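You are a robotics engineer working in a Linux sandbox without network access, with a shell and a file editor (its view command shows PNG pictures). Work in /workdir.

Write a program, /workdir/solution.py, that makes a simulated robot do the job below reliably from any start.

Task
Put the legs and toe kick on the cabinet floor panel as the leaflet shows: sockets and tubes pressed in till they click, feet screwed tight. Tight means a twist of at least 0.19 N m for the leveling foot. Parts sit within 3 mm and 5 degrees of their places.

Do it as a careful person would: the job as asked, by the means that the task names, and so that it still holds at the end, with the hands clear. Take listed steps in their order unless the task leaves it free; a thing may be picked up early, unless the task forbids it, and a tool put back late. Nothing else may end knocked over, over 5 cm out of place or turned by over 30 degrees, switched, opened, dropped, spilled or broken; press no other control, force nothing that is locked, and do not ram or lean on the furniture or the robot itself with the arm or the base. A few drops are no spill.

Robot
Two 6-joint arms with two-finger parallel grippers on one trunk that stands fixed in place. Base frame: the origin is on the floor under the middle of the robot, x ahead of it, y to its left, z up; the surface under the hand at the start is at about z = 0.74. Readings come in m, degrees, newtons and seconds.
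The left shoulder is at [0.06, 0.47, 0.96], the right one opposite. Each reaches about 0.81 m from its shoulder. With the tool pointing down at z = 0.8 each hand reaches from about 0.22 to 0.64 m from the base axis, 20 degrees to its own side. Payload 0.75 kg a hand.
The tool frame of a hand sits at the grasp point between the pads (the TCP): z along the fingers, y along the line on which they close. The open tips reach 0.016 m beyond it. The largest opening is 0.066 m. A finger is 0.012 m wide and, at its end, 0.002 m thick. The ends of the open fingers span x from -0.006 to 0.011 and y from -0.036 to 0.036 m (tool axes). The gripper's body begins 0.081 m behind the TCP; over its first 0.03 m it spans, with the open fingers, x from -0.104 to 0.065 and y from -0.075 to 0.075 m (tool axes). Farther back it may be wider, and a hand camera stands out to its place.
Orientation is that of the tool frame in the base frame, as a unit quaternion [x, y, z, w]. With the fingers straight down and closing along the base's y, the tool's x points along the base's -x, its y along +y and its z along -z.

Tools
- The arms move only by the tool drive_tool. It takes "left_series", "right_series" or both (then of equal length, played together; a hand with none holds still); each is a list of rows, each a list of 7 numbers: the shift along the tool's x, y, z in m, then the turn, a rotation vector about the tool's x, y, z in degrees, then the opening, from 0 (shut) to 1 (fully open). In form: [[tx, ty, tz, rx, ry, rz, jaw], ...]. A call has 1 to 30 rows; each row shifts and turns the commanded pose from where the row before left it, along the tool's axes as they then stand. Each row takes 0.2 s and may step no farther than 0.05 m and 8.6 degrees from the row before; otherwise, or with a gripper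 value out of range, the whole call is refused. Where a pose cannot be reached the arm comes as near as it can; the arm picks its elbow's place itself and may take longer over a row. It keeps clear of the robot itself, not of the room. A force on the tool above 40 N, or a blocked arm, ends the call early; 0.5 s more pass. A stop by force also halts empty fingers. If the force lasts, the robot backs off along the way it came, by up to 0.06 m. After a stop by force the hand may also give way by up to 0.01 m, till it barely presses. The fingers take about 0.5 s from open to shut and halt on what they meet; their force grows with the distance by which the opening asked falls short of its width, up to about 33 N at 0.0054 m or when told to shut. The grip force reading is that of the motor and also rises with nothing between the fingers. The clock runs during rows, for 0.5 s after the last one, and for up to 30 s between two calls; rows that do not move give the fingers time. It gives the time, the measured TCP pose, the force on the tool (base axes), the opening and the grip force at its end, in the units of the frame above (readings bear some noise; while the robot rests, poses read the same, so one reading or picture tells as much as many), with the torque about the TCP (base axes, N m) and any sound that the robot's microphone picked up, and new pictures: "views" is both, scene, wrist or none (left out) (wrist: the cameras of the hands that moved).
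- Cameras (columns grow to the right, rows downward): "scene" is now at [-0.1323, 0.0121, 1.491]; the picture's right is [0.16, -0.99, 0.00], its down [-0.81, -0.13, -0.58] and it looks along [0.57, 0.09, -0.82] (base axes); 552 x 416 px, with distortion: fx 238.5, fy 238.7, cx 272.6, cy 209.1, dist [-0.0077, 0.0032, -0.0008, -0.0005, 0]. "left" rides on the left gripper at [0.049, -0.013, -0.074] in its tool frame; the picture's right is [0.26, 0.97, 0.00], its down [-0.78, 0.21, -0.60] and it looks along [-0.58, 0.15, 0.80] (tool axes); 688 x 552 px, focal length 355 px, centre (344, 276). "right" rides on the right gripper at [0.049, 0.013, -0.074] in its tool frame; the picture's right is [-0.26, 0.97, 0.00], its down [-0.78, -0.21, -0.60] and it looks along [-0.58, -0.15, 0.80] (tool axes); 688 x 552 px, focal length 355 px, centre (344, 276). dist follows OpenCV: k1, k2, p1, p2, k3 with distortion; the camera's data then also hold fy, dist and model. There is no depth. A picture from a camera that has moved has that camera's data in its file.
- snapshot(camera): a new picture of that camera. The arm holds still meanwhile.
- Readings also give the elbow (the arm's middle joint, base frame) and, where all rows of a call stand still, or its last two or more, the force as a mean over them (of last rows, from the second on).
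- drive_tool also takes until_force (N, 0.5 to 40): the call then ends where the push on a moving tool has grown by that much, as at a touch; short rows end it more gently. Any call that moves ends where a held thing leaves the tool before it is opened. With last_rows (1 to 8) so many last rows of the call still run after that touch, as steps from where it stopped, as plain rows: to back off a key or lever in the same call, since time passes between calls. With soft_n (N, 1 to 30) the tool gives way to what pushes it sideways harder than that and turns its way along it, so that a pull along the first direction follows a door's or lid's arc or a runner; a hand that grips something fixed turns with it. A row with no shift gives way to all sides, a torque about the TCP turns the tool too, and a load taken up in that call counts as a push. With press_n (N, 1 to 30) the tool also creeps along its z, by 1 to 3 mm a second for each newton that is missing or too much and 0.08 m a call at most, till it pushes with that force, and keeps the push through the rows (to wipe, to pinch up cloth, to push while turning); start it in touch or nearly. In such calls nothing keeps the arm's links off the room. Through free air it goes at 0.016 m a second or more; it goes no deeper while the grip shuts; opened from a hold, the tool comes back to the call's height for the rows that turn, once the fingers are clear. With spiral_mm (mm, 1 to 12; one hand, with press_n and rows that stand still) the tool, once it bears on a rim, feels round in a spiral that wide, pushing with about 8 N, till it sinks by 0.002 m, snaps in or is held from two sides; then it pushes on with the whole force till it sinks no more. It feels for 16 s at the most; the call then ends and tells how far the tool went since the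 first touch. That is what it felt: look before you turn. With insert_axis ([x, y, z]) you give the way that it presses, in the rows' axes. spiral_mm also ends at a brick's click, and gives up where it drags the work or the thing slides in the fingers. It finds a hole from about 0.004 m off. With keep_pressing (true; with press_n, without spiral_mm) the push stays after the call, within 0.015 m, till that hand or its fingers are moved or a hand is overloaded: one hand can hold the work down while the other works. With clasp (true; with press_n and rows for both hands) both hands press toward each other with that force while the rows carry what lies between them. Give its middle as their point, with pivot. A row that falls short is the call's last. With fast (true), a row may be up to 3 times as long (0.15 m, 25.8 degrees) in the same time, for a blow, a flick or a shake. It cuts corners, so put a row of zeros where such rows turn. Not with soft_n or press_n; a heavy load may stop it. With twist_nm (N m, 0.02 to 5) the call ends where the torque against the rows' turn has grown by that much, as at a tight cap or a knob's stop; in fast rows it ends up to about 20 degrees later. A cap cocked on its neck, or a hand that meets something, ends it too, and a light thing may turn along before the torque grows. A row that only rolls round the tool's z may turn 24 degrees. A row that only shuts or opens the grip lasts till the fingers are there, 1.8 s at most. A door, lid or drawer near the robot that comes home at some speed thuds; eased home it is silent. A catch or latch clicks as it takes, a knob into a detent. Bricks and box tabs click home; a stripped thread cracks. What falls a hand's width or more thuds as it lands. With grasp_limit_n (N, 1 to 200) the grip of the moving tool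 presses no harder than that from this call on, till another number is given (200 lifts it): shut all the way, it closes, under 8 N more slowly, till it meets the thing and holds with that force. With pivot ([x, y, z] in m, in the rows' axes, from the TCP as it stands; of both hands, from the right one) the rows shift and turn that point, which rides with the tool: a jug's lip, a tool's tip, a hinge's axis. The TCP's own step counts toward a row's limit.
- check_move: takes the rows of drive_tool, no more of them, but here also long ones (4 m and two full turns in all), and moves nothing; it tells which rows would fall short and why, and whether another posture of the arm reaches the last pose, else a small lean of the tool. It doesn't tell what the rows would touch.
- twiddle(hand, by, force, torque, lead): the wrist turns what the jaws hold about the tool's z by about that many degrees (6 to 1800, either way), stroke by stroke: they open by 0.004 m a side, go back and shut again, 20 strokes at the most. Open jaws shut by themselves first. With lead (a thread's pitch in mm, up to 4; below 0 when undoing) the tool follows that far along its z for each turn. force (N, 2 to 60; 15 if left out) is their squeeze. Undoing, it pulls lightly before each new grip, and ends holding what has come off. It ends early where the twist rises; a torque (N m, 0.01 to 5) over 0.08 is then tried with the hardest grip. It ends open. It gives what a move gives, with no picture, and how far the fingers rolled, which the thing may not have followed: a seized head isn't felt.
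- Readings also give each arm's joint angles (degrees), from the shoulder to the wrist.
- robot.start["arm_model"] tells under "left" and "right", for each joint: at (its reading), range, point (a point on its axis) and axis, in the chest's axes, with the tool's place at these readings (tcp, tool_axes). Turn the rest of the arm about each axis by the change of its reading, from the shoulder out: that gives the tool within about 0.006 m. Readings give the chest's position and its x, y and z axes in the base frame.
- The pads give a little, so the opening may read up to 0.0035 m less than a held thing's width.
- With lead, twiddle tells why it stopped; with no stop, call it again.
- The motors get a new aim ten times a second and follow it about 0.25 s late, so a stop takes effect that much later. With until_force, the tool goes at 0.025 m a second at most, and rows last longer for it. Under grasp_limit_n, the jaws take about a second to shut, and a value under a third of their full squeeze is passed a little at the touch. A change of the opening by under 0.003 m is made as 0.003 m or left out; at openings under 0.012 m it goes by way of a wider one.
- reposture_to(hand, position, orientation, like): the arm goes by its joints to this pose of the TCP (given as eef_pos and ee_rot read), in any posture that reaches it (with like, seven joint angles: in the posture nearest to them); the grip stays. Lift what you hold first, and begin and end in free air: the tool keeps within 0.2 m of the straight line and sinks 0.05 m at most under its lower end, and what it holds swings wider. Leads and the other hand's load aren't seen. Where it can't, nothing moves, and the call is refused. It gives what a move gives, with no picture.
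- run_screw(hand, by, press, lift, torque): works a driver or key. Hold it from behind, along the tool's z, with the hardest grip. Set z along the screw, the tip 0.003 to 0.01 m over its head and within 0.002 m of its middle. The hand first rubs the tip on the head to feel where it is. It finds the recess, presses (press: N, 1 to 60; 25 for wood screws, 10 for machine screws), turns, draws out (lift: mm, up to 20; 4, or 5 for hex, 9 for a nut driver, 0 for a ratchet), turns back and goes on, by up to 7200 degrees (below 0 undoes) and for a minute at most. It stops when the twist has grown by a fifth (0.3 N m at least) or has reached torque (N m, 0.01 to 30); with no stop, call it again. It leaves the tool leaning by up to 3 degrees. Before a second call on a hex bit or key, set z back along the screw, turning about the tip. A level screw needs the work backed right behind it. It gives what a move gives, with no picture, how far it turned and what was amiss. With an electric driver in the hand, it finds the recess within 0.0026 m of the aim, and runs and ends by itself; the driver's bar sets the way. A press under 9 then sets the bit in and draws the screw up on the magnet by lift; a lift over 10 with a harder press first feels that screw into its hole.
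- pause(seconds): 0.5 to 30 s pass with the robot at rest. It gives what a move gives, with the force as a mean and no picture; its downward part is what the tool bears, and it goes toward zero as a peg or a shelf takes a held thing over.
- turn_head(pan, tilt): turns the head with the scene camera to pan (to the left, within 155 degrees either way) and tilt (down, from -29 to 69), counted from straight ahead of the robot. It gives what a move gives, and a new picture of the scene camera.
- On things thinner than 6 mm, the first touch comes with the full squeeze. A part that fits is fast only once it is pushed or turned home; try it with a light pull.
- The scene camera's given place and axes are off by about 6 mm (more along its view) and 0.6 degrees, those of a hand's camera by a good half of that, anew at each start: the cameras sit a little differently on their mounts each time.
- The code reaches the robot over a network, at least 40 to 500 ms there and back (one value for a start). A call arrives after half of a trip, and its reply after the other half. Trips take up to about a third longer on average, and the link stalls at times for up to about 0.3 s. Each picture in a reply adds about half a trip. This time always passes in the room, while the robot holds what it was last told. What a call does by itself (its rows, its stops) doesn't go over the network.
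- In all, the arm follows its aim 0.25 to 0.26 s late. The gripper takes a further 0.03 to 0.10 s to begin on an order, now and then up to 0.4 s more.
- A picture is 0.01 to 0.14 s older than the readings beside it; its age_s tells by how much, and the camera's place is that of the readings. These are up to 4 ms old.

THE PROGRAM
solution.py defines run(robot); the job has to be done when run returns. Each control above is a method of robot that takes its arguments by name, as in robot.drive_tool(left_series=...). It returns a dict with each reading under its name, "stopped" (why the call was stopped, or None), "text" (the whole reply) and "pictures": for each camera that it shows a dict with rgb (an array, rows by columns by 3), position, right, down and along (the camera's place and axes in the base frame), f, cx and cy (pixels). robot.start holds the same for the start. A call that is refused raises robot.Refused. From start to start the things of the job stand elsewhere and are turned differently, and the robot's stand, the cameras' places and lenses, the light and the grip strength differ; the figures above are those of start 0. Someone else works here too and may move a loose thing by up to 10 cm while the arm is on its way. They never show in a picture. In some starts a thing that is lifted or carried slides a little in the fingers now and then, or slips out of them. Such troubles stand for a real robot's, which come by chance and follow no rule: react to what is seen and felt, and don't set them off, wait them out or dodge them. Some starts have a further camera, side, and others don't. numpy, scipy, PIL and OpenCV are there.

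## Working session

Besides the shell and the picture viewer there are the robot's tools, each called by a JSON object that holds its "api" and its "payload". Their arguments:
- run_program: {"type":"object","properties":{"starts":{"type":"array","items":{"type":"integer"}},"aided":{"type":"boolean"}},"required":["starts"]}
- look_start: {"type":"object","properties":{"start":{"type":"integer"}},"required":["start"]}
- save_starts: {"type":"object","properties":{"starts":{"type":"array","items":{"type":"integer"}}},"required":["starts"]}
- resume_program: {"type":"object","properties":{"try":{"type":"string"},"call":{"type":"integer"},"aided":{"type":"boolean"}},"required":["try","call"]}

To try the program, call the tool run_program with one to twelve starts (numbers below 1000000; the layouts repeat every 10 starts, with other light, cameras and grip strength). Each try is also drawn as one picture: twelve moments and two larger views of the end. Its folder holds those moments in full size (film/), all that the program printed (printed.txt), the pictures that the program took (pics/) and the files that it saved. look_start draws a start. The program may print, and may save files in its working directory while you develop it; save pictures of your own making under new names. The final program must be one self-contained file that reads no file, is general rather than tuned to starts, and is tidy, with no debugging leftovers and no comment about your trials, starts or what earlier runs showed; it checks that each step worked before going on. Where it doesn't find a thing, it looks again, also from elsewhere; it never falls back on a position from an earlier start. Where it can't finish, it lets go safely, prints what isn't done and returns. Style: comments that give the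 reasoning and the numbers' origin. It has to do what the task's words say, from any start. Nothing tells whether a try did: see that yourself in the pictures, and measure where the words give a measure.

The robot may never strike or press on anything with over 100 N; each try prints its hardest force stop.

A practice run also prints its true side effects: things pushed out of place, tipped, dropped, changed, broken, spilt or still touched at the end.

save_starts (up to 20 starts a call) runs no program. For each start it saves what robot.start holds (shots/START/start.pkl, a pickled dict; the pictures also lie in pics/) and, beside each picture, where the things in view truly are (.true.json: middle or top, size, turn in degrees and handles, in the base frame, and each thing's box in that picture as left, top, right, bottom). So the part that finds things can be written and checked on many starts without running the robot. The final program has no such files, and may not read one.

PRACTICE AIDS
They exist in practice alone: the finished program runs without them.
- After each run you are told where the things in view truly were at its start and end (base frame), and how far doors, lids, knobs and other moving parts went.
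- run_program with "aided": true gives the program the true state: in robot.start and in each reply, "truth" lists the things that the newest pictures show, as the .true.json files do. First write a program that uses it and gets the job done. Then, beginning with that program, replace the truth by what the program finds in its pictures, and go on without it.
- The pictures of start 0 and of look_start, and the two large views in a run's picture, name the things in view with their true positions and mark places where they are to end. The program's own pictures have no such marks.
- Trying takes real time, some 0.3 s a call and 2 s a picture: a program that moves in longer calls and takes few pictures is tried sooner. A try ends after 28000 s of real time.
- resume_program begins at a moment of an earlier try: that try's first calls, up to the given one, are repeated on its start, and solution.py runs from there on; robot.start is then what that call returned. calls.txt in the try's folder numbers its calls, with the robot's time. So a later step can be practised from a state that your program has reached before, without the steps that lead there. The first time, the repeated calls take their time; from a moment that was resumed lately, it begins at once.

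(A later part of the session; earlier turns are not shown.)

```bash
cd /workdir; sed -n 291,560p src/85_job.py; cat src/90_run.py
```

```text
            else:
                tight = self.tighten(arm, poses)
            reached = max(np.abs(arm.joints(poses) - arm.q).sum(1).argmin(), 1)
            trace("stroke", round(seen * 1000, 1), 5 if quick else 18, reached, len(poses), self.link.readings[arm.side + "_wrist_torque"][2], arm.force, mm(inv(at(poses[reached])) @ at(arm.here))[:3], round(counted * 1000, 1))
            arm.push(0 * UP, rest=0)
            arm.grip(OPEN, rest=1, grasp_limit_n=FULL_GRIP)
            check(self.twist(arm, poses[reached::-1]))
            if self.sight_part(arm.look(), foot) is None:
                raise Trouble("the foot can't be made out")
            if tight or norm((foot.pose - seat.pose)[:2, 3]) > 0.003:
                break
            before, seen = seen, foot.pose[2, 3] - HOME[FOOT]
            counted = min(counted - reached * STEP_LEAD, seen)
            stroke = shift(z=seen - before) @ stroke
            miss = (arm.here - stroke[0])[:3, 3]
            if norm(miss[:2]) > 0.002 or abs(miss[2]) > 0.005:
                check(arm.descend(stroke[0]))
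        check(arm.slide(arm.here @ shift(z=-0.045), 0.02))
        return tight

    def stand_up(self, foot, seat):
        """Take a leg that has been levered half out of its holes by the foot, and tip it back."""
        world = self.world
        holds = grasp(AZIMUTHS[:, None], span(30, 10), 0.027, 0.012).reshape(-1, 4, 4)
        arm, hold = self.easiest(world.panel.pose @ foot.pose, holds, OPEN, world.things())
        arm.opening = OPEN
        self.travel(arm, arm.joints(world.panel.pose @ foot.pose @ hold @ shift(z=-BACK_OFF)))
        pose = self.sight_part(arm.look(), foot)
        if pose is None:
            raise Trouble("the foot can't be made out")
        check(arm.slide(pose @ hold @ shift(z=-0.012), exact=True) or arm.settle(pose @ hold, 0.0015, 2))
        arm.grip(0, grasp_limit_n=12)
        rise = leanings((foot.pose @ shift(*FOOT.middle) - seat.pose)[:2, 3])[2]
        upright = shift(*seat.pose[:2, 3], foot.pose[2, 3] - rise)
        check(arm.slide(pose @ inv(foot.pose) @ upright @ hold, 0.004, exact=True) or arm.push(-10 * UP))
        foot.pose = upright
        arm.push(0 * UP, rest=0)
        arm.grip(OPEN, grasp_limit_n=FULL_GRIP)
        check(arm.slide(arm.here @ shift(z=-BACK_OFF), 0.02))

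    def take_back(self):
        """Count the part in work as loose again, to be taken out and fitted anew."""
        self.world.loose.append(self.world.fitted.pop().moved(self.world.panel.pose))

    def finish(self, seat, arm):
        """Drive the part in work home, and see that it is. Tells whether it is done."""
        kind, part = seat.kind, self.world.fitted[-1]
        if kind is BOARD:
            return self.check_board(seat)
        off = self.examine(seat, arm)
        astray = norm(off[:2]) > 0.004 or off[3] > 6
        if not self.caught and (astray or (kind is CLIP and (abs(off[5]) > 4 or off[2] > 0.003))):
            self.take_back()
            return False
        if kind is FOOT:
            tight = not astray and self.screw(part, seat)
            if norm((part.pose - seat.pose)[:2, 3]) > 0.004:
                self.stand_up(part, seat)
            # The turning may have worked the leg up a little.
            return norm(self.examine(seat, self.poke(part))[:3]) < 0.003 and tight
        # A part that is right down after three of the hardest pushes has clicked unheard.
        for _ in range(3 if kind is not CLIP else 0):
            if self.caught and off[2] < 0.003:
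                break
            off = self.examine(seat, self.poke(part))
        return norm(off[:2]) < 0.003 and off[2] < 0.003

    # -- The toe kick

    def aim_clip(self, clip, seat):
        """Swing a clip's tongue to the front with one fingertip, as far as a hand can get at it.

        The hand comes to rest only roughly where it is sent, but the fingers go just where they are told."""
        world, tongue, gap, opening = self.world, shift(x=-0.036), 0.03, 0.056
        yaw, roll, flip, lean = grid(span(30, 15), [0, 12, 24, 36], [0, 180], span(50, 10)).T
        ways = turn("z", yaw) @ turn("x", -roll) @ shift(y=-gap / 2) @ grasp(flip, lean, 0, 0)
        side = 1
        for count in range(7):
            # The fingertip is to end at the tongue's edge, 8 mm under its top.
            mirror, edge = np.diag([1, side, 1, 1]), seat.pose @ tongue @ shift(y=side * 0.0074, z=0.024)
            holds = mirror @ ways @ mirror
            legs = [part for part in world.fitted if part is not clip]
            costs = np.where(hand_room(edge @ holds, gap, legs) > 0.003, (yaw / 20) ** 2 + (roll / 40) ** 2, np.inf)
            try:
                arm, hold = self.easiest(world.panel.pose @ edge, holds, opening, world.things(), costs)
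            except Trouble:
                return
            arm.opening = opening
            self.travel(arm, arm.joints(world.panel.pose @ edge @ hold @ shift(z=-BACK_OFF)))
            pose = self.sight_part(arm.look(), clip)
            if pose is None:
                raise Trouble(f"{describe(seat)} can't be made out")
            miss = (inv(seat.pose) @ clip.pose @ tongue)[1, 3]
            trace("clip miss", round(miss * 1000, 1), heading(clip.pose[:3, 0]).round(1), side, arm.side, mm(hold))
            if abs(miss) < 0.0009 + 0.0002 * count:
                return
            if miss * side < 0:
                side = -side
                continue
            edge = pose @ inv(clip.pose) @ edge
            check(arm.slide(edge @ hold @ shift(z=-0.018), exact=True) or arm.settle(edge @ hold, 0.002, 2))
            short = side * (inv(edge) @ arm.here @ inv(hold))[1, 3] / abs(hold[1, 1])
            # So light a limit makes the fingers shut slowly; a knock would send the clip spinning.
            arm.grip(gap - 2 * short, rest=4, grasp_limit_n=2)
            trace("nudged", arm.gap, round(gap - 2 * short, 4), mm(inv(edge @ hold) @ arm.here))
            arm.grip(opening, grasp_limit_n=FULL_GRIP)
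            check(arm.slide(edge @ hold @ shift(z=-BACK_OFF), 0.02))

    def hang(self, arm, seat):
        """Lower the board in front of the legs, move its pockets over the tongues, and let it down onto them."""
        world, aside = self.world, shift(x=-0.006)
        self.bring(arm, world.panel.pose @ seat.pose @ aside, ENTRY[BOARD] + HOVER[BOARD])
        for offset in (0, 0, 0.002, -0.002):
            check(arm.slide(shift(z=0.042) @ world.panel.pose @ seat.pose @ aside @ inv(arm.load.pose), exact=True))
            self.sight_assembly(arm.look(), world.panel.pose @ seat.pose)
            self.inspect(arm)
            goal = world.panel.pose @ seat.pose @ shift(y=offset)
            self.lower(arm, goal @ shift(0.0005, 0, ENTRY[BOARD]))
            for height in (0.016, 0.009, 0.003, -0.002):
                check(arm.slide(shift(z=height) @ goal @ inv(arm.load.pose), exact=True))
                trace("sunk", mm(inv(goal) @ arm.held.pose), arm.force)
                if arm.held.pose[2, 3] > goal[2, 3] + height + 0.007:
                    break
            else:
                arm.push(0 * UP)
                return
            arm.push(0 * UP, rest=0)
            check(arm.slide(shift(z=goal[2, 3] + 0.042 - arm.held.pose[2, 3]) @ arm.here, rest=0))
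        raise Trouble("the board's pockets do not take the tongues")

    def check_board(self, seat):
        """Tells whether the board hangs. Beside a tongue instead of on it, a pocket would hold it 8 mm off."""
        world = self.world
        for arm in self.arms:
            self.park(arm)
        self.take_back()
        board = world.loose[-1]
        pose = self.sight_board(board, board.pose, [0.005, 0.005, 0.001, 0.3, 0.3, 1], steps(0.012, 0.002, span(2, 1)))
        board.pose = level(pose, PANEL_Z)
        pockets = np.array([[0, -0.135, 0], [0, 0.135, 0]])
        misses = apply(inv(world.panel.pose @ seat.pose) @ board.pose, pockets) - pockets
        trace("board misses", (misses * 1000).round(1).ravel())
        if np.abs(misses).max() > 0.0035:
            return False
        world.fitted.append(world.loose.pop().moved(inv(world.panel.pose)))
        return True

    # -- Step by step

    def plan(self, parts, seat):
        world = self.world
        goal, rise = world.panel.pose @ seat.pose, ENTRY[seat.kind] - HOME[seat.kind] + HOVER[seat.kind]
        if not parts:
            raise Trouble(f"no {seat.kind.name} is to be found")
        if seat.kind is BOARD:
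            carry = plan_board(world, parts[0], goal)
        else:
            carry = plan_carry(world, parts, goal, rise)
        if carry is None:
            raise Trouble(f"no hand can bring {describe(seat)}")
        trace("==", describe(seat), carry.arm.side, round(carry.cost, 1), carry.final, carry.cant, "tilts",
              angle((carry.part.pose @ carry.hold)[:3, 2], -UP).round(), angle((carry.place @ carry.hold)[:3, 2], -UP).round())
        return carry

    def make_way(self, seat):
        """Move one thing that blocks a part, or fetch a part that the legs will block. Tells whether there was one.

        While the table is still full, only the way to the sockets is cleared."""
        world, order = self.world, [*KIT, BOARD]
        legs = [other.moved(world.panel.pose) for other in SEATS[self.done:] if other.kind in (TUBE, FOOT)]

        for part in world.lying(SOCKET) if seat.kind is SOCKET else [part for part in world.loose if part.kind in KIT]:
            # Parts of an earlier step will be gone by then.
            later = [other for other in world.loose if order.index(other.kind) > order.index(part.kind)]
            bearable = hardship(world, part, []) + STOPOVER
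            if hardship(world, part, later + legs * (part.kind is not SOCKET)) > bearable:
                costs = [hardship(world, part, [other]) for other in later]
                thing = later[np.argmax(costs)] if max(costs, default=0) > bearable - STOPOVER / 2 else part
                if thing.kind is BOARD:
                    carry = plan_board(world, thing)
                else:
                    goal = next(other for other in SEATS[self.done:] if other.kind is thing.kind).moved(world.panel.pose)
                    carry = plan_carry(world, [thing], goal.pose, HOVER[thing.kind], legs)
                if carry and thing not in self.cleared:
                    trace("== make way", thing.kind.name, carry.arm.side, round(carry.cost, 1), carry.cant, mm(carry.place))
                    self.take(carry)
                    self.set_down(carry.arm, carry.place)
                    self.cleared.append(world.loose[-1])
                    return True
        return False

    def advance(self, seat):
        """One more move toward this seat's part being done. Tells whether it is."""
        world, arm = self.world, None
        if len(world.fitted) == self.done:
            if self.make_way(seat):
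                return False
            # The clips turn freely, and may have crept round while the feet went on.
            for part, its_seat in zip(world.fitted, SEATS):
                if seat.kind is BOARD and part.kind is CLIP:
                    self.aim_clip(part, its_seat)
            carry = self.plan(world.lying(seat.kind), seat)
            self.threaded, self.link.heard = False, ""
            self.take(carry)
            if not carry.final:
                self.set_down(carry.arm, carry.place)
                return False
            self.install(carry, seat)
            arm = carry.arm
            checkpoint(self)
        return self.finish(seat, arm)

    def begin(self):
        world = self.world
        self.get_bearings()
        self.survey()
        # Parts are set down only among the places where things lay at first: that is table for sure.
        corners = np.concatenate([apply(thing.pose, thing.kind.corners) for thing in world.known()])
        seen = np.zeros(IN_REACH.shape, bool)
        seen[tuple(np.round((corners - MAP[0, 0])[:, :2] / CELL).astype(int).T)] = True
        world.table = MAP[::5, ::5][(grown(hull(seen), -0.02) & grown(world.top, -0.04))[::5, ::5]]

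    def work(self):
        """Seat by seat. After any trouble the hands are freed and everything is looked at anew."""
        moves, muddled = 0, False
        while self.done < len(SEATS) and moves < 20:
            seat, moves = SEATS[self.done], moves + 1
            try:
                if self.world.table is None:
                    self.begin()
                elif muddled:
                    for arm in self.arms:
                        self.clear_off(arm)
                    self.survey()
                muddled = False
                checkpoint(self)
                if self.advance(seat):
                    if seat.kind is not CLIP:
                        self.world.fitted[-1] = replace(seat)
                    self.done, moves = self.done + 1, 0
                    for arm in self.arms:
                        arm.shunned = []
                    trace("DONE", describe(seat))
            except self.errors as trouble:
                print(f"While fitting {describe(seat)}: {trouble}")
                trace("TROUBLE", trouble)
                for arm in self.arms:
                    arm.shunned.append(arm.q)
                muddled = True

    def leave(self):
        """Put down what is still held, and take the hands away."""
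        for arm in self.arms if self.world.table is not None else []:
            try:
                self.clear_off(arm)
                self.park(arm)
            except self.errors as trouble:
                print(f"While taking the {arm.side} hand away: {trouble}")
        left = [describe(seat) for seat in SEATS[self.done:]]
        print("Not done: " + ", ".join(left) if left else "The legs and the toe kick are on.")


def run(robot):
    job = Job(robot)
    job.work()
    job.leave()
```

```bash
cd /workdir; cat src/40_arm.py src/80_hand.py
```

```text
# ---------------------------------------------------------------------------
# Moving an arm
# ---------------------------------------------------------------------------

OPEN = 0.066
TIP = 0.016             # the fingertips' reach beyond the TCP
PAD_X = 0.003           # the middle of the pads along the tool's x
# A finger's sections in the tool's frame, from pictures: z, least and most x, thickness (mm).
FINGER = np.array([(16, -1, 7, 2), (0, -6, 13, 7), (-30, -16, 23, 19), (-48, -21, 31, 22),
                   (-62, -21, 27, 25), (-81, -16, 20, 28)]) * MM

# The servos, fitted to their commands, readings and forces. Friction keeps a joint
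# PLAY degrees short of its command, and LOADED_PLAY more at a full lever, where it
# also sinks by SAG. It pushes with STIFFNESS N m for each degree that it is held back.
PLAY = np.array([0.17, 0.1, 0.22, 0.1, 0.08, 0.25])
LOADED_PLAY = np.array([0, 0.4, 0.2, 0, 0.05, 0])
SAG = np.array([0, 0.75, 0.45, 0.5, 0.55, 0])
STIFFNESS = np.array([1.0, 3.8, 3.7, 0.75, 1.4, 0.47])

# How well one picture of the panel fixes the camera (m, degrees).
SIGHTING_SPREAD = np.array([0.0004] * 3 + [0.07] * 3)


def finger_corners(gap, sections=FINGER):
    """Indexed by finger, section and corner."""
    return np.array([[[(x, side * (gap / 2 + y), z) for x in (low, high) for y in (0, thickness)]
                      for z, low, high, thickness in sections] for side in (-1, 1)])


class Link:
    """The robot, with its newest readings and what it has heard."""

    def __init__(self, robot):
        self.robot = robot
        self.readings = dict(robot.start)
        self.heard = ""

    def call(self, control, **arguments):
        reply = getattr(self.robot, control)(**arguments)
        self.readings.update(reply)
        self.heard += f" {reply.get('heard', '')}"
        return reply


class Arm(Kinematics):
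    def __init__(self, side, link):
        super().__init__(side, link.readings)
        self.link = link
        self.opening = OPEN
        self.shunned = []       # postures in which the present step has gone wrong
        self.load = None        # the held thing, posed in the tool's frame
        self.rebase(self.read_pose(link.readings))

    def rebase(self, aim):
        self.aim = aim              # the commanded pose, as the robot reckons it
        self.play = np.zeros(6)     # where each joint stands within its friction band
        self.checks = 0             # free moves that have confirmed the aim since

    def band(self, q):
        return PLAY + LOADED_PLAY * np.abs(self.levers(q))

    def qualms(self, q):
        """A cost for postures like the shunned ones, so that a step is tried anew in another way."""
        return sum(4 * np.exp(-(norm(np.nan_to_num(q - other)) / 25) ** 2) for other in self.shunned)

    def confirm_aim(self):
        """After a stop or a press the robot's aim is known only roughly; in free air the readings tell it."""
        self.checks += 1
        q = self.q
        told = self.links(q - SAG * self.levers(q) + self.play)[2]
        self.aim = self.aim @ from_step(to_step(inv(self.aim) @ told) * max(1 / self.checks, 0.25))

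    @property
    def here(self):
        return self.tool_at(self.link.readings)

    @property
    def q(self):
        q = self.solve(self.read_pose(self.link.readings))
        return q if np.isfinite(q).all() else self.read_joints(self.link.readings)

    @property
    def gap(self):
        return self.link.readings[self.side + "_finger_gap"]

    @property
    def force(self):
        return np.array(self.link.readings[self.side + "_ft_force"])

    @property
    def holds(self):
        """The pads give, so the gap reads up to 3.5 mm under the load's width."""
        return self.load is not None and -0.006 < self.gap - self.load.kind.width < 0.003

    @property
    def held(self):
        return self.load.moved(self.here)

    def command(self, joints, rest=1, **options):
        """Play a series of commanded joint angles. Returns why it stopped early, or None."""
        aims = np.concatenate([[self.aim], self.links(np.reshape(joints, (-1, 6)))[2]])
        aims = np.concatenate([aims, np.repeat(aims[-1:], rest, 0)])
        commanded = self.solve(aims)
        for change, band in zip(np.nan_to_num(np.diff(commanded, axis=0)), np.nan_to_num(self.band(commanded[1:]))):
            self.play = np.clip(self.play + change, -band, band)
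        rows = [[*map(float, step), self.opening / OPEN] for step in np.round(to_step(inv(aims[:-1]) @ aims[1:]), 7) + 0.0]
        for first in range(0, len(rows), 30):
            reply = self.link.call("drive_tool", **{self.side + "_series": rows[first:first + 30]}, **options)
            stopped = reply["stopped"] or next((reply[key] for key in reply if "out of reach" in key), None)
            if stopped or "press_n" in options:
                self.rebase(self.read_pose(reply))
                return stopped
        self.aim = aims[-1]
        return None

    def _rows(self, corners, stride):
        """Straight lines in the joints' space, cut into rows of at most `stride` m and 8.3 degrees.

        The force is reckoned from the motors, so speeding up reads as a push, the more so
        with the elbow stretched. Rows are therefore shorter there, and at the start."""
        path, shares, way = [], np.linspace(0, 1, 41), 0.0
        for a, b in zip(corners[:-1], corners[1:]):
            q = a + shares[:, None] * (b - a)
            poses = self.links(q)[2]
            steps = to_step(inv(poses[:-1]) @ poses[1:])
            ways = way + np.cumsum(norm(steps[:, :3]))
            longest = np.minimum(np.clip(0.0009 * (q[1:, 2] - 15), 0.012, 0.04), np.minimum(0.012 + 0.6 * ways, stride))
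            rows = np.cumsum([0, *np.maximum(norm(steps[:, :3]) / longest, norm(steps[:, 3:]) / 8.3) + 1e-9])
            path += list(a + np.interp(np.linspace(0, rows[-1], int(rows[-1]) + 2)[1:], rows, shares)[:, None] * (b - a))
            way = ways[-1]

    def _commanded(self):
        joints = self.solve(self.aim)
        return joints if np.isfinite(joints).all() else self.q

    def move(self, waypoints, stride=0.04, exact=False, **options):
        """Bring the joints' readings through the waypoints, allowing for sag and friction.

        With `exact`, the present difference from the servo model is carried along."""
        corners = np.array([self.q, *waypoints])
        start = self._commanded()
        offset = (start - self.q + SAG * self.levers(self.q) - self.play) * exact
        commands, play = [start], self.play
        for a, b in zip(corners[:-1], corners[1:]):
            # A joint is left alone if its move would shift the tool by under 0.4 mm.
            play = np.where(np.abs(b - a) > [0.04, 0.04, 0.06, 0.15, 0.1, 0.3], np.sign(b - a) * self.band(b), play)
            # The friction band is crossed first, so that all joints set off together.
            commands += [q + offset - SAG * self.levers(q) + play for q in (a, b)[len(commands) > 1 or not exact:]]
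        return self.command(self._rows(np.array(commands), stride), **options)

    def follow(self, poses, stride=0.012, **options):
        """Take the tool through poses that begin where it is."""
        path = self.joints(poses)
        if not np.all(self.slack(path) > -8):
            return "out of reach"
        return self.move(path[1:] - path[0] + self.q, stride, **options)

    def slide(self, T, stride=0.012, **options):
        """Move the tool in a straight line to T."""
        here = self.here
        step = to_step(inv(here) @ T)
        shares = np.linspace(0, 1, int(max(norm(step[:3]) / 0.03, norm(step[3:]) / 10)) + 2)
        return self.follow(here @ from_step(shares[:, None] * step), stride, **options)

    def roll(self, degrees, **options):
        """Turn the last joint alone; such rows may be 24 degrees long."""
        count = int(abs(degrees) / 23.5) + 1
        return self.command(np.linspace(0, 1, count + 1)[1:, None] * [0, 0, 0, 0, 0, degrees] + self._commanded(), **options)

    def settle(self, T, tolerance=0.0008, tries=3):
        """Slide to T, and correct until the readings agree."""
        for _ in range(tries):
            stopped = self.slide(T, exact=True)
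            miss = to_step(inv(T) @ self.here)
            if stopped or (norm(miss[:3]) < tolerance and norm(miss[3:]) < 0.6):
                return stopped
        return None

    def descend(self, T, tolerance=0.0009):
        """Come down to within 3 mm over T, exactly in line with it.

        The joints keep moving one way, so their friction stays the same and the corrections hold."""
        for _ in range(3):
            for height in (0.016, 0.009, 0.004, 0.001):
                stopped = self.slide(shift(z=height) @ T, exact=True, rest=2)
                miss = (self.here - T)[:3, 3]
                if stopped or miss[2] < 0.003:
                    break
            stopped = stopped or self.push(0 * UP)
            trace("descend", mm(inv(at(T)) @ at(self.here)), self.force)
            if stopped or norm((self.here - T)[:2, 3]) < tolerance:
                break
            tolerance *= 1.5
        return stopped

    def push(self, forces, rest=2):
        """Lean on what the tool touches with a force (base axes), or with a series of them.

        Sending the tool straight on would push sideways as well, because the
        arm is stiffer in some directions than in others."""
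        q = self.q
        bends = np.atleast_2d(forces) @ self.jacobian(q)[:3] / STIFFNESS
        targets = q - SAG * self.levers(q) + bends + np.clip(bends, -self.band(q), self.band(q))
        return self.command([*self._rows(np.array([self._commanded(), targets[0]]), 0.006), *targets[1:]], rest=rest)

    def grip(self, opening, rest=2, **options):
        self.opening = min(opening, OPEN)
        return self.command([], rest=rest, **options)

    def look(self):
        picture = self.link.call("snapshot", camera=self.side)["pictures"][self.side]
        view = View(picture, self.here @ self.camera())
        hidden = view.hidden.astype(np.uint8)
        for finger in view.project(apply(self.here, finger_corners(self.gap)[:, :-1])):
            for pair in zip(finger[:-1], finger[1:]):
                cv2.fillConvexPoly(hidden, cv2.convexHull(np.concatenate(pair).clip(-9999, 9999).astype(np.int32)), 1)
        view.hidden = cv2.dilate(hidden, np.ones((9, 9))) > 0
        return view

    def calibrate(self, sightings):
        """Fit the errors to pairs of a reply and the camera's true pose."""
        q = np.array([self.read_joints(reply) for reply, _ in sightings])
        fine = at(np.array([self.read_pose(reply) for reply, _ in sightings])) @ inv(at(self.links(q)[2]))
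        truth = inv(np.array([pose for _, pose in sightings]))

        def residuals(x):
            self.errors = x * self.SPREAD
            misses = to_step(truth @ fine @ self.tool(q) @ self.camera()) / SIGHTING_SPREAD
            return np.concatenate([misses.ravel() / np.sqrt(1 + (misses.ravel() / 4) ** 2) ** 0.5, x])

        x = least_squares(residuals, self.errors / self.SPREAD, method="lm").x
        return np.abs(residuals(x)[:-21]).reshape(-1, 6).max(1)


# ---------------------------------------------------------------------------
# Taking, carrying and letting go
# ---------------------------------------------------------------------------

PADS = np.array([PAD_X, 0, 0.005])      # where the pads bear, in the tool's frame
FULL_GRIP = 200                         # lifts the limit on the squeeze


def fit_part(view, part, others, frame, sigma, scales):
    """Like fit. A clip is tried at several turns, since its ring would fit at any."""
    spins = span(24, 8) if part.kind is CLIP else np.zeros(1)
    fits = []
    for spin in part.pose @ turn("z", spins) @ inv(part.pose):
        seen = fit([view], [part.moved(spin)], others, frame, sigma, scales)
        fits.append(replace(seen, move=seen.move @ spin))
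    return max(fits, key=lambda result: result.merit)


class Handler(Rig):
    def take(self, carry):
        world, arm, part, kind = self.world, carry.arm, carry.part, carry.part.kind
        hold = tipped(carry.cant) @ carry.hold
        arm.opening = OPEN if carry.cant else access((part.pose @ hold)[None], kind.width, world.things(part))[1][0]
        self.travel(arm, arm.joints(part.pose @ hold @ shift(z=-BACK_OFF)))
        frame, sigma, moves = shift(*part.middle), [0.004, 0.004, 0.002, 0.3, 0.3, 4], steps(0.008, 0.001, span(24 * (kind is CLIP), 4))
        if kind is BOARD:
            # Seen from above, little tells how far along it the hand is.
            part.pose = self.sight_board(part, part.pose, [0.005, 0.005, 0.001, 0.3, 0.3, 1], steps(0.012, 0.002))
            frame, sigma, moves = part.pose, [0.003, 0.001, 0.001, 0.3, 0.3, 1], grid(span(0.006, 0.001), *[[0]] * 4, span(1, 1))
        view = arm.look()
        seen = search([view], [part], world.known(part), frame, sigma, moves, blur=2)
        trace("take", kind.name, view, part, seen)
        if seen.share > 0.45:
            part.pose = seen.move @ part.pose
        elif kind is not BOARD:
            world.loose.remove(part)
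            raise Trouble(f"the {kind.name} is not where it was")
        if kind is TUBE and check_ends(view, part, world.known(part)):
            raise Trouble("the tube lies the other way round")
        T = part.pose @ hold
        check(arm.slide(T @ shift(z=-0.012), exact=True) or arm.settle(T, 0.0015, 2))
        trace("at grasp", mm(inv(T) @ arm.here), arm.force)
        arm.grip(0, grasp_limit_n=FULL_GRIP)
        trace("gripped", arm.gap, arm.force)
        # The pads centre the part and lay its axis in their plane, and the board's length too.
        pose = inv(arm.here) @ part.pose @ tipped(carry.cant)
        righting = from_step([0, 0, 0, *np.degrees(np.cross(pose[:3, 2], pose[:3, 2] * [1, 0, 1]))])
        pose = shift(*PADS) @ righting @ shift(*-PADS) @ pose
        if kind is BOARD:
            pose = pose @ turn("z", wrap(heading(pose[1]), 180))
        pose[1, 3] = 0
        arm.load = replace(part, pose=pose)
        world.loose.remove(part)
        if not arm.holds:
            raise Trouble(f"the fingers missed the {kind.name}")
        # Straight up for as long as it is on a leg or close to something.
        for _ in range(5):
            stopped = arm.slide(shift(z=0.025) @ arm.here, 0.02, rest=0)
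            points = apply(arm.held.pose, kind.outline)
            if stopped or min(clearance(points, 0, world.known()), points[:, 2].min() - TABLE_Z) > 0.01:
                break
        check(stopped != "out of reach" and stopped)
        self.inspect(arm)

    def sight_board(self, board, frame, sigma, moves):
        """The board's pose as the head sees it against the panel; a hand that is over it sees it only edge on."""
        world, view = self.world, self.head_view()
        others = [thing for thing in world.loose if thing is not board] + [thing for arm in self.arms for thing in bulk(arm)]
        seen = fit([view], world.assembly, others + [board], world.panel.pose, [0.003, 0.003, 0.001, 0.1, 0.1, 0.5], (3, 2, 1.2))
        trace("head", "", view, world.assembly, seen, world.panel.pose)
        view.pose = inv(seen.move) @ view.pose
        seen = search([view], [board], world.assembly + others, frame, sigma, moves, blur=1.2)
        trace("held", "board", view, board, seen, frame)
        if seen.share < 0.6:
            raise Trouble("the board is not where it was")
        return seen.move @ board.pose

    def inspect(self, arm):
        """Look how the load sits in the fingers. It may have slid between the pads, or turned about them."""
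        if not arm.holds:
            raise Trouble(f"the {arm.load.kind.name} has slipped")
        view, part, tool, others = arm.look(), arm.held, arm.here, self.world.known()
        if part.kind is BOARD:
            frame = part.pose @ shift(*apply(inv(arm.load.pose), PADS[None])[0])
            slides = grid([0], span(0.02, 0.002), span(0.016, 0.002), span(24, 1), [0], [0])
            pose = self.sight_board(part, frame, [0.001, 0.006, 0.002, 5, 0.5, 0.5], slides)
            arm.load = replace(part, pose=inv(tool) @ pose)
            return view
        frame = part.pose @ shift(z=apply(inv(arm.load.pose), PADS[None])[0, 2])
        frame = frame @ turn("z", heading(tool[:3, 1] @ frame[:3, :3]) - 90)
        seen = fit_part(view, part, others, frame, [0.002, 0.0007, 0.003, 0.5, 2, 2], (10, 5, 2.5, 1.5))
        slides = grid(span(0.018, 0.0015), [0], span(0.018, 0.0015), [0], span(6, 3), [0])
        for lean in (0, 15, -15, 30, -30, 45, -45, 60, -60):
            if seen.share > 0.7:
                break
            tipping = frame @ turn("y", lean) @ inv(frame)
            wider = search([view], [part.moved(tipping)], others, tipping @ frame, [0.008, 0.0007, 0.008, 0.5, 6, 4], slides, 5)
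            seen = max(seen, replace(wider, move=wider.move @ tipping), key=lambda result: result.merit)
        trace("held", part.kind.name, view, part, seen, frame)
        if seen.share < 0.45:
            raise Trouble(f"the {part.kind.name} can't be made out in the fingers")
        arm.load = part.moved(inv(tool) @ seen.move)
        return view

    def bring(self, arm, place, height):
        """Carry the load to this height over a place, and return the view from there."""
        for _ in range(3):
            before, T = arm.load.pose, place @ inv(arm.load.pose)
            if (table_room(T, arm.gap) < -0.002 or hand_room(T, arm.gap, self.world.things()) < -0.003
                    or arm.slack(arm.joints(T)) < -2):
                raise Trouble(f"the {arm.load.kind.name} has slid too far in the fingers")
            self.travel(arm, arm.joints(shift(z=height) @ T))
            view = self.inspect(arm)
            if norm(apply(arm.load.pose, arm.load.kind.corners) - apply(before, arm.load.kind.corners)).max() < 0.007:
                return view
        raise Trouble(f"the {arm.load.kind.name} keeps sliding in the fingers")

    def let_go(self, arm, width):
        """Open as far as there is room round something this wide, and back off."""
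        T = arm.here
        arm.load = None
        arm.grip(access(T[None], width, self.world.things())[1][0])
        check(arm.slide(T @ shift(z=-BACK_OFF), 0.02))
        arm.confirm_aim()

    def set_down(self, arm, place):
        self.bring(arm, place, 0.03)
        T, part = place @ inv(arm.load.pose), replace(arm.load, pose=place)
        check(arm.slide(shift(z=0.008) @ T, exact=True) or arm.slide(shift(z=-0.002) @ T, 0.005, exact=True))
        if arm.held.pose[2, 3] > place[2, 3] + 0.002:
            arm.push(-3 * UP)
        trace("down", mm(inv(place) @ arm.held.pose), arm.force)
        try:
            self.let_go(arm, part.kind.width)
        finally:
            self.world.loose.append(part)

    def clear_off(self, arm):
        """Get a hand out from among the things, and rid of what it holds."""
        if not arm.holds:
            arm.load = None
            arm.grip(arm.gap + 0.012)
        for _ in range(6):
            if self.world.room(arm, arm.q[None])[0] > 0.012 and arm.here[2, 3] > TABLE_Z + 0.07:
                break
            inward = 0.012 * unit((arm.shoulder - arm.here[:3, 3]) * [1, 1, 0])
            ways = [shift(z=0.025) @ arm.here, shift(*inward[:2], 0.025) @ arm.here, arm.here @ shift(z=-0.025)]
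            for T in ways if arm.load else ways[::-1]:
                if arm.slide(T, 0.02) != "out of reach":
                    break
        try:
            if arm.load:
                self.set_down(arm, resting_place(self.world, arm))
        except Trouble:
            if arm.holds:
                self.abandon(arm)
            raise
        arm.opening = OPEN

    def abandon(self, arm):
        """Let a load that can't be stood up properly down on the nearest free place, or else on what is under it."""
        world, middle = self.world, arm.held.middle
        for spot in sorted(free_spots(world, world.things()), key=lambda spot: norm(spot - middle)):
            q = arm.joints(shift(*(spot - middle)[:2]) @ arm.here)
            if arm.slack(q) > 0 and world.path(arm, q):
                self.travel(arm, q)
                break
        T = arm.here
        while arm.slack(arm.joints(T)) > -3 and world.room(arm, arm.joints(T[None]))[0] > 0.001:
            T = shift(z=-0.002) @ T
        arm.slide(T)
        self.let_go(arm, arm.load.kind.width)
```

```bash
cd /workdir; cat src/75_rig.py src/70_plan.py
```

```text
# ---------------------------------------------------------------------------
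# Getting about and looking round
# ---------------------------------------------------------------------------

KIT = {SOCKET: 4, TUBE: 4, CLIP: 2, FOOT: 4}


def viewpoints(world, arm, target, distances, azimuths=range(0, 360, 20), elevations=range(35, 90, 10)):
    """Postures in which the hand's camera has the target just above the fingers, with the hand
    over the tallest part. Returns them with their cameras' distances and elevations."""
    azimuth, elevation, roll, distance = grid(azimuths, elevations, range(0, 360, 30), distances).T
    camera = (shift(*target) @ turn("z", azimuth) @ turn("y", 90 + elevation) @ shift(z=-distance)
              @ turn("z", roll) @ turn("x", -14))
    T = camera @ inv(arm.camera())
    q = arm.joints(T)
    good = (arm.slack(q) > 5) & (arm.qualms(q) < 1) & (table_room(T, OPEN) > 0.115) & (T[:, 2, 2] < -0.2)
    good[good] = world.room(arm, q[good]) > 0.015 if good.any() else False
    return q[good], distance[good], elevation[good]


def check(stopped):
    if stopped:
        raise Trouble(stopped)


class Rig:
    def __init__(self, robot):
        self.link = Link(robot)
        self.arms = [Arm(side, self.link) for side in ("left", "right")]
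        self.world = World(self.arms)

    @staticmethod
    def parking(arm):
        """Folded, high, and swung outward so that the head sees the whole table."""
        return np.array([55 * np.sign(arm.shoulder[1]), -25, 105, 0, 90, 0])

    def park(self, arm):
        if np.abs(arm.q - self.parking(arm)).max() > 5:
            self.travel(arm, self.parking(arm), alone=False)

    def travel(self, arm, q, alone=True):
        """Unless it holds something, the other arm gets out of the way first."""
        for other in self.arms:
            if alone and other is not arm and not other.load:
                self.park(other)
        way = self.world.path(arm, q) if arm.slack(q) > -3 else None
        if way is None:
            raise Trouble(f"the {arm.side} arm has no free way")
        check(arm.move(way))
        arm.confirm_aim()

    def get_bearings(self):
        """Find panel, table and board with the head, and then the arms' errors by the panel."""
        world = self.world
        for arm in self.arms:
            # Nothing is known yet, so each hand rises and draws back before it swings.
            q = self.parking(arm)
            check(arm.move([[arm.q[0], *q[1:]], q]))
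        for pan, tilt in ((12, 50), (25, 55), (0, 45), (-20, 50)):
            picture = self.link.call("turn_head", pan=pan, tilt=tilt)["pictures"]["scene"]
            view = View(picture, camera_pose(picture))
            pose = find_panel(view, [])
            if pose is not None:
                world.panel = Thing(PANEL, level(pose, PANEL_Z))
                world.head = view.pose = world.panel.pose @ inv(pose) @ view.pose
                find_room(view, world)
                board = find_board(view, world)
                if board:
                    world.loose = [board]
                    break
        else:
            raise Trouble("the panel and the board are not in sight")
        for arm in self.arms:
            self.calibrate(arm)

    def calibrate(self, arm):
        """Sight the panel in postures that differ as much as they can."""
        world, sightings = self.world, []
        postures, distances, _ = viewpoints(world, arm, world.panel.middle, (0.26, 0.32, 0.4, 0.48))
        merit = np.exp(-distances / 0.3 - (postures[:, 3] / 130) ** 2 - (postures[:, 5] / 300) ** 2)
        novelty = np.full(len(postures), 150.0)
        pans = grid([0], [0], [0], span(8, 1), span(8, 1), span(7.5, 2.5))
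        for _ in range(14 if len(postures) else 0):
            q = postures[np.argmax(merit * novelty)]
            novelty = np.minimum(novelty, norm((postures - q) * [2, 1, 1, 1, 1, 0.6]))
            if world.path(arm, q) is None:
                continue
            self.travel(arm, q)
            view = arm.look()
            seen = search([view], [world.panel], world.loose, view.pose, [0.015] * 3 + [5] * 3, pans, 4, 4)
            trace("calib", arm.side, view, world.panel, seen, view.pose, q.round())
            if seen.share > 0.6:
                sightings.append((dict(self.link.readings), inv(seen.move) @ view.pose))
                misses = arm.calibrate(sightings)
                trace("misses", misses.round(1), arm.errors[:6].round(1), arm.errors[15:18] * 1000)
                if len(sightings) == 6:
                    return
        if len(sightings) < 4:
            raise Trouble(f"the {arm.side} hand's camera does not see the panel well")

    def head_view(self):
        return View(self.link.call("snapshot", camera="scene")["pictures"]["scene"], self.world.head)

    def look_at(self, target, arm=None, **limits):
        """A near view of the target, or None: from this arm, or else the one that gets it most easily."""
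        options = []
        for looker in [arm] if arm else self.arms:
            postures, distances, elevations = viewpoints(self.world, looker, target, (0.2, 0.26, 0.34), **limits)
            if len(postures):
                eyes = (looker.tool(postures) @ looker.camera())[:, :3, 3]
                sight_lines = np.linspace(eyes, target + 0.06 * unit(eyes - target), 30, axis=1)
                free = clearance(sight_lines, 0.012, self.world.known()) > 0
                costs = distances / 0.03 + np.abs(elevations - 55) / 15 + np.abs(postures - looker.q).max(1) / 50
                options += [(cost, looker, q) for cost, q in zip(costs[free], postures[free])]
        for _, looker, q in sorted(options, key=lambda option: option[0])[:8]:
            if self.world.path(looker, q) is not None:
                self.travel(looker, q)
                return looker.look()
        return None

    def missing(self):
        """The kinds of which a part is neither fitted nor known to lie somewhere."""
        parts = self.world.fitted + self.world.loose + [arm.load for arm in self.arms if arm.load]
        return [kind for kind, count in KIT.items() if sum(part.kind is kind for part in parts) < count]

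    def survey(self):
        """Bring the world up to date: the head shows where things are, a hand's camera what they are."""
        world = self.world
        for arm in self.arms:
            self.park(arm)
        view = self.head_view()
        self.forget_moved(view)
        clues = spots(oddities(view, world, world.known()), 0.3)
        # What the head can't see lies behind the board; after that the whole table is swept.
        behind = [point for board in world.lying(BOARD) for point in
                  apply(board.pose, grid([0.08 * np.sign(board.pose[0, 0])], [0, -0.13, 0.13], [PART_HEIGHT]))]
        sweep = MAP[::40, ::40][(world.top & IN_REACH)[::40, ::40]] + PART_HEIGHT * UP
        for targets in (clues, behind, sweep):
            # One arm's side first, so that the arms take turns only once.
            for target in sorted(targets, key=lambda point: (point[1] < world.panel.middle[1], -world.inset(point))):
                if self.missing() and (targets is not clues or all(norm(target - part.middle) > 0.035 for part in world.loose)):
                    self.name_parts(self.look_at(target))

    def forget_moved(self, view):
        """Drop from the world what the head's view shows not to be there; find the panel and the board anew."""
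        world = self.world
        pose = find_panel(view, world.fitted)
        if pose is not None and np.abs(to_step(inv(world.panel.pose) @ pose) * [1, 1, 0, 0, 0, 0.004]).max() > 0.005:
            world.panel.pose = level(pose, PANEL_Z)
        board = find_board(view, world)
        for known in world.lying(BOARD) if board else []:
            known.pose = board.pose
        big = world.assembly + world.lying(BOARD)
        odd = oddities(view, world, big)
        for part in list(world.loose):
            cells = np.nonzero(norm(MAP[..., :2] - part.middle[:2]) < 0.016)
            in_sight = clearance(np.linspace(MAP[cells] + 0.03 * UP, view.eye, 200).reshape(-1, 3), 0, big) > 0
            if part.kind is not BOARD and in_sight and odd[cells].mean() < 0.3:
                trace("forgotten", part.kind.name, part.middle)
                world.loose.remove(part)

    def name_parts(self, view):
        """Add the parts that this view shows near and whole."""
        world, tried = self.world, []
        while view and self.missing():
            near = [spot for spot in spots(oddities(view, world, world.known())) if norm(spot - view.eye) < 0.37
                    and all(norm(spot - other) > 0.03 for other in tried)
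                    and view.shows(view.project(spot + grid([-0.035, 0.035], [-0.035, 0.035], [0]))).all()]
            if not near:
                break
            tried.append(min(near, key=lambda spot: norm(spot - view.eye)))
            part = identify(view, world, tried[-1], KIT)
            if part and part.kind in self.missing():
                world.loose.append(part)


# ---------------------------------------------------------------------------
# Choosing grasps, and stopovers where one grasp won't do
# ---------------------------------------------------------------------------

AZIMUTHS = np.arange(0, 360, 15)
BACK_OFF = 0.06         # a hand looks at a part from this far before it takes it
STOPOVER = 4.0          # the cost of setting a part down and taking it again


def grasp(azimuth, lean, height, lead):
    """The tool in a part's frame. The pads straddle its axis, at `height` and `lead` behind the tips."""
    return turn("z", azimuth) @ shift(z=height) @ turn("y", lean) @ DOWN @ shift(x=-PAD_X, z=lead - TIP)


@lru_cache
def grasps(kind):
    """All grasps of a kind and their costs: the first index is the azimuth, the second the style."""
    lean, height, lead, cost = np.array([(lean, *hold) for lean in span(170, 10) for hold in kind.holds]).T
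    poses = grasp(AZIMUTHS[:, None], lean, height * MM, lead * MM)
    clear = hand_room(poses, kind.width + 0.006, [Thing(kind, np.eye(4))]) > -0.001
    if kind is TUBE:
        # The camera looks 30 degrees across the fingers. Seen end on, a tube hides how it leans.
        cost = cost + np.interp(np.abs(lean - 30), [10, 20, 30], [9, 3, 0])
    return poses, np.where(clear, cost, np.inf)


def effort(arm, T):
    """The cost of working at the poses T: low with the fingers down and the joints far from their ends."""
    q = arm.joints(T)
    slack = arm.slack(q)
    cost = ((angle(T[..., :3, 2], -UP) / 35) ** 2 + np.maximum(20 - slack, 0) ** 2 / 100
            + (q[..., 3] / 90) ** 2 + (q[..., 5] / 200) ** 2 + arm.qualms(q))
    return np.where(slack > 0, cost, np.inf)


def access(T, width, things):
    """The cost of getting the fingers to the poses T between the things, and the opening for it.

    They pass 8 mm from the part on each side, or 4 mm where it is crowded."""
    way = T @ shift(z=-np.linspace(0, BACK_OFF, 3))[:, None]
    openings = np.minimum(width + np.array([0.016, 0.008]), OPEN)
    room = np.array([hand_room(way, opening, things).min(0) for opening in openings])
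    costs = np.where(room > 0, np.maximum(0.008 - room, 0) / 0.004, np.inf) + [[0], [1.5]]
    return costs.min(0), openings[costs.argmin(0)]


def possible(kind, pose):
    """The costs of the grasps in which the hand stays above the table."""
    poses, costs = grasps(kind)
    T = pose @ poses
    return np.where((T[..., 2, 2] < 0) & (table_room(T, kind.width) > 0), costs, np.inf)


def rate(arm, kind, pose, rise, things):
    """The cost of each grasp of a part at `pose`, if it also has to be held `rise` higher."""
    T, costs = pose @ grasps(kind)[0], possible(kind, pose)
    live = np.isfinite(costs)
    reached = arm.slack(arm.joints(np.array([shift(z=rise) @ T[live], T[live] @ shift(z=-BACK_OFF)]))).min(0) > 0
    costs[live] += np.where(reached, effort(arm, T[live]), np.inf)
    live = np.isfinite(costs)
    if live.any():
        costs[live] += access(T[live], kind.width, things)[0]
    return costs


def hardship(world, part, things):
    """The cost of taking a loose part from among these things, the assembly and the room."""
    things = things + world.assembly + world.obstacles + [world.stand]
    return min(rate(arm, part.kind, part.pose, 0.02, things).min() for arm in world.arms)


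def blindness(arm, T, point):
    """A cost for poses at which the hand's camera (38 degrees up and down) misses a seat, or even what is round it."""
    camera = T @ arm.camera()
    return np.interp(angle(point - camera[..., :3, 3], camera[..., :3, 2]), [36, 55, 62], [0, 1.5, 8])


@dataclass
class Carry:
    """One arm takes a part with one grasp to one place."""
    cost: float
    arm: Arm
    part: Thing
    hold: np.ndarray        # the tool in the part's frame
    place: np.ndarray
    final: bool
    cant: float = 0.0       # by which the closing fingers tip the board toward the robot


def free_spots(world, things, count=30):
    """Level places on the table or the panel that are clear of everything, spread over the middle."""
    points = world.table.copy()
    inset = world.inset(points)
    points[:, 2] = np.where(inset > 0, PANEL_Z, TABLE_Z)
    points = points[(np.abs(inset) > 0.055) & (clearance(points[:, None] + 0.015 * UP, 0.062, things[1:]) > 0)]
    spots = []
    # Both arms reach best near the robot's middle line.
    for point in points[np.argsort(norm(points[:, :2] - [0.3, world.panel.middle[1] / 3]))]:
        if len(spots) < count and all(norm(point - spot) > 0.035 for spot in spots):
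            spots.append(point)
    return np.array(spots)


def stopovers(world, kind, things):
    """Poses in which a part could be set down, and for each arm the least effort of each style of grasp there."""
    spots = shift(*free_spots(world, things).T)
    places, efforts = [], {arm: [] for arm in world.arms}
    for lean in kind.rests:
        for yaw in range(0, 360, 45) if lean % 180 else [0]:
            lie = turn("z", yaw) @ kind.rest(turn("y", lean))
            places += list(spots @ lie)
            allowed = possible(kind, shift(z=TABLE_Z) @ lie)
            live = np.isfinite(allowed)
            for arm in world.arms:
                costs = np.repeat(allowed[None], len(spots), 0)
                costs[:, live] += effort(arm, shift(z=0.02) @ spots[:, None] @ lie @ grasps(kind)[0][live])
                efforts[arm] += list(costs.min(1))
    return places, np.array(list(efforts.values()))


def plan_carry(world, parts, goal, rise, later=()):
    """The first carry of the cheapest way to bring one of `parts` to the pose `goal`, or None.

    Where things are to come `later`, it ends at a stopover that they will not block."""
    arms, kind, things = world.arms, parts[0].kind, world.things() + list(later)
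    holds = grasps(kind)[0]
    take = {(arm, part): rate(arm, kind, part.pose, 0.02, world.things(part)) for arm in arms for part in parts}
    # Fitting is the harder half of a carry, so its effort counts twice.
    give = {arm: 2 * rate(arm, kind, goal, rise, world.things(*parts))
            + blindness(arm, shift(z=rise) @ goal @ holds, goal[:3, 3]) for arm in arms}
    best = Carry(np.inf, None, None, None, None, True)
    for (arm, part), costs in take.items():
        for spin in range(0, 360, kind.symmetry or 15):
            total = costs + np.roll(give[arm], -spin // 15, 0)
            if total.min() < best.cost and not later:
                best = Carry(total.min(), arm, part, holds.reshape(-1, 4, 4)[total.argmin()],
                             goal @ turn("z", spin), True)
    if best.cost < STOPOVER + 2:
        return best

    # The cheapest route over one or two stopovers, where a part may be turned about its
    # axis at will. Checking for room is slow, so only the route in the lead is checked.
    places, stay = stopovers(world, kind, things)
    sources = list(take)
    first = np.array([take[source].min(0) for source in sources])
    movers = [arms.index(arm) for arm, _ in sources]
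    last = np.array([give[arm].min(0) for arm in arms])[:, None]
    checked = {}
    while True:
        direct = (stay + last).min(2)
        relay = stay + (stay + direct.min(0)[:, None]).min(1, keepdims=True) + STOPOVER
        onward = np.minimum(direct, relay.min(2))
        totals = first[:, None] + stay[movers] + onward.min(0)[:, None] + STOPOVER
        source, index, style = np.unravel_index(totals.argmin(), totals.shape)
        if totals.min() >= best.cost:
            return best if best.arm else None
        taker = onward[:, index].argmin()
        route = [(movers[source], index), (taker, index)]
        if onward[taker, index] < direct[taker, index]:
            second = (stay[taker, :, relay[taker, index].argmin()] + direct.min(0)).argmin()
            route += [(taker, second), (direct[:, second].argmin(), second)]
        stop = next((stop for stop in route if stop not in checked), None)
        if stop is None:
            break
        checked[stop] = rate(arms[stop[0]], kind, places[stop[1]], 0.03, things)
        stay[stop] = checked[stop].min(0)
    arm, part = sources[source]
    before, after = take[arm, part][:, style].argmin(), checked[route[0]][:, style].argmin()
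    return Carry(totals.min(), arm, part, holds[before, style],
                 places[index] @ turn("z", AZIMUTHS[after] - AZIMUTHS[before]), False)


def tipped(cant):
    """The board's turn about its top edge, in its own frame."""
    return shift(z=0.08) @ turn("y", cant) @ shift(z=-0.08)


def plan_board(world, board, goal=None):
    """The cheapest carry of the board to the pose `goal`, or else to a free place; None if there is none.

    The board stands beyond the reach of upright fingers in most cases. They then
    straddle it aslant, and as they shut, it swings into line with them."""
    holds, things = grasps(BOARD)[0], world.things(board)
    best = Carry(np.inf, None, None, None, None, goal is not None)
    for arm in world.arms:
        cants = span(35, 5)
        take = np.array([rate(arm, BOARD, board.pose @ tipped(cant), 0.03, things) + (cant / 15) ** 2 for cant in cants])
        for costs, cant in zip(take, cants):
            live, pose = np.isfinite(costs), board.pose @ tipped(cant)
            if live.any():
                swings = cant == 0 or clearance(apply(pose, BOARD.outline), 0, things) > 0.005
                costs[live] += np.where(swings & (hand_room(pose @ holds[live], OPEN, [board]) > 0.002), 0, np.inf)
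        if np.isinf(take).all():
            continue
        for place, cost in [(goal, 0)] if best.final else board_places(world, arm, board):
            total = take + 2 * rate(arm, BOARD, place, 0.12, things) + cost
            index = np.unravel_index(total.argmin(), total.shape)
            if total[index] < best.cost:
                best = Carry(total[index], arm, board, holds[index[1:]], place, best.final, cants[index[0]])
    return best if best.arm else None


def board_places(world, arm, board=None, count=12):
    """Free places on the table for the board, with costs that grow as it comes near other things."""
    points = MAP[::8, ::8][grown(world.top, -0.03)[::8, ::8]]
    places = (shift(*points.T)[:, None] @ turn("z", np.arange(0, 180, 15))).reshape(-1, 4, 4)
    line = apply(places, grid([0], span(0.19, 0.038), [0]))
    cells = np.round((line - MAP[0, 0])[..., [1, 0]] / CELL)
    places, line = (each[lookup(grown(world.top, -0.03), cells).all(1)] for each in (places, line))
    others = np.concatenate([apply(thing.pose, thing.kind.outline)[::4, :2] for thing in world.things(board)[:-1]])
    room = np.minimum(cKDTree(others).query(line[..., :2])[0], -world.inset(line)).min(1)
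    reach = norm((places[:, :3, 3] - arm.shoulder)[:, :2])
    # The head has to see a face of it, not just its edge.
    facing = np.abs(np.sum((places - world.head)[:, :3, 3] * places[:, :3, 0], 1))
    costs = np.where(room > 0.04, 0.5 / np.clip(room, 0.04, 0.15) + (np.abs(reach - 0.42) / 0.12) ** 4
                     + (np.maximum(0.45 - facing, 0) / 0.1) ** 2, np.inf)
    best = np.argsort(costs)[:min(5 * count, np.isfinite(costs).sum())]
    # Nor should it bar the way to a part.
    for part in world.loose:
        near = best[norm(line[best] - part.middle).min(1) < 0.2]
        if part is not board and len(near):
            free = hardship(world, part, [])
            costs[near] += [min(hardship(world, part, [Thing(BOARD, place)]), free + 10) - free for place in places[near]]
    return [(places[index] @ turn("z", yaw), costs[index]) for index in sorted(best, key=costs.item)[:count] for yaw in (0, 180)]


def resting_place(world, arm):
    """Where the held part could be set down as it sits in the fingers."""
    kind, things = arm.load.kind, world.things()
    if kind is BOARD:
        places = np.reshape([place for place, _ in board_places(world, arm)], (-1, 4, 4))
    else:
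        lies = np.array([turn("z", yaw) @ kind.rest(turn("y", lean)) @ turn("z", spin) for lean in kind.rests
                         for yaw in AZIMUTHS for spin in (AZIMUTHS if lean % 180 and not kind.symmetry else [0])])
        places = (shift(*free_spots(world, things).T)[:, None] @ lies).reshape(-1, 4, 4)
    T = places @ inv(arm.load.pose)
    costs = np.where(table_room(T, kind.width) > 0, effort(arm, shift(z=0.03) @ T), np.inf)
    for index in np.argsort(costs)[:200]:
        if np.isfinite(costs[index] + access(T[index, None], kind.width, things)[0][0]):
            return places[index]
    raise Trouble(f"there is no room to set the {kind.name} down")


def screw_stroke(world, arm, foot):
    """The longest run of poses in which the hand can turn a foot clockwise.

    Upright fingers need only the last joint; a leg too far for that is circled with a leaning hand."""
    best = np.zeros((0, 4, 4))
    for lean in (0, 15, -15, 25, -25, 32, -32):
        # Deep in the fingers and on the tool's axis, the disc is turned without being pushed aside.
        T = at(foot) @ grasp(np.arange(360, -360, -7.5), lean, 0.027, 0.016) @ shift(x=0.001 if lean else PAD_X)
        q = arm.joints(T)
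        good = (arm.slack(q) > 8) & (arm.slack(arm.joints(T @ shift(z=-0.04))) > 3) & (hand_room(T, OPEN, world.things()) > 0)
        good[1:] &= np.abs(np.diff(q, axis=0)).max(1) < 25
        labels, count = ndimage.label(good)
        if count:
            run = T[labels == np.bincount(labels[good]).argmax()]
            spare = max(len(run) - (19 if lean else 33), 0)
            run = run[spare // 2:len(run) - (spare + 1) // 2]
            if len(run) > len(best) + 2:
                best = run
    return best
```

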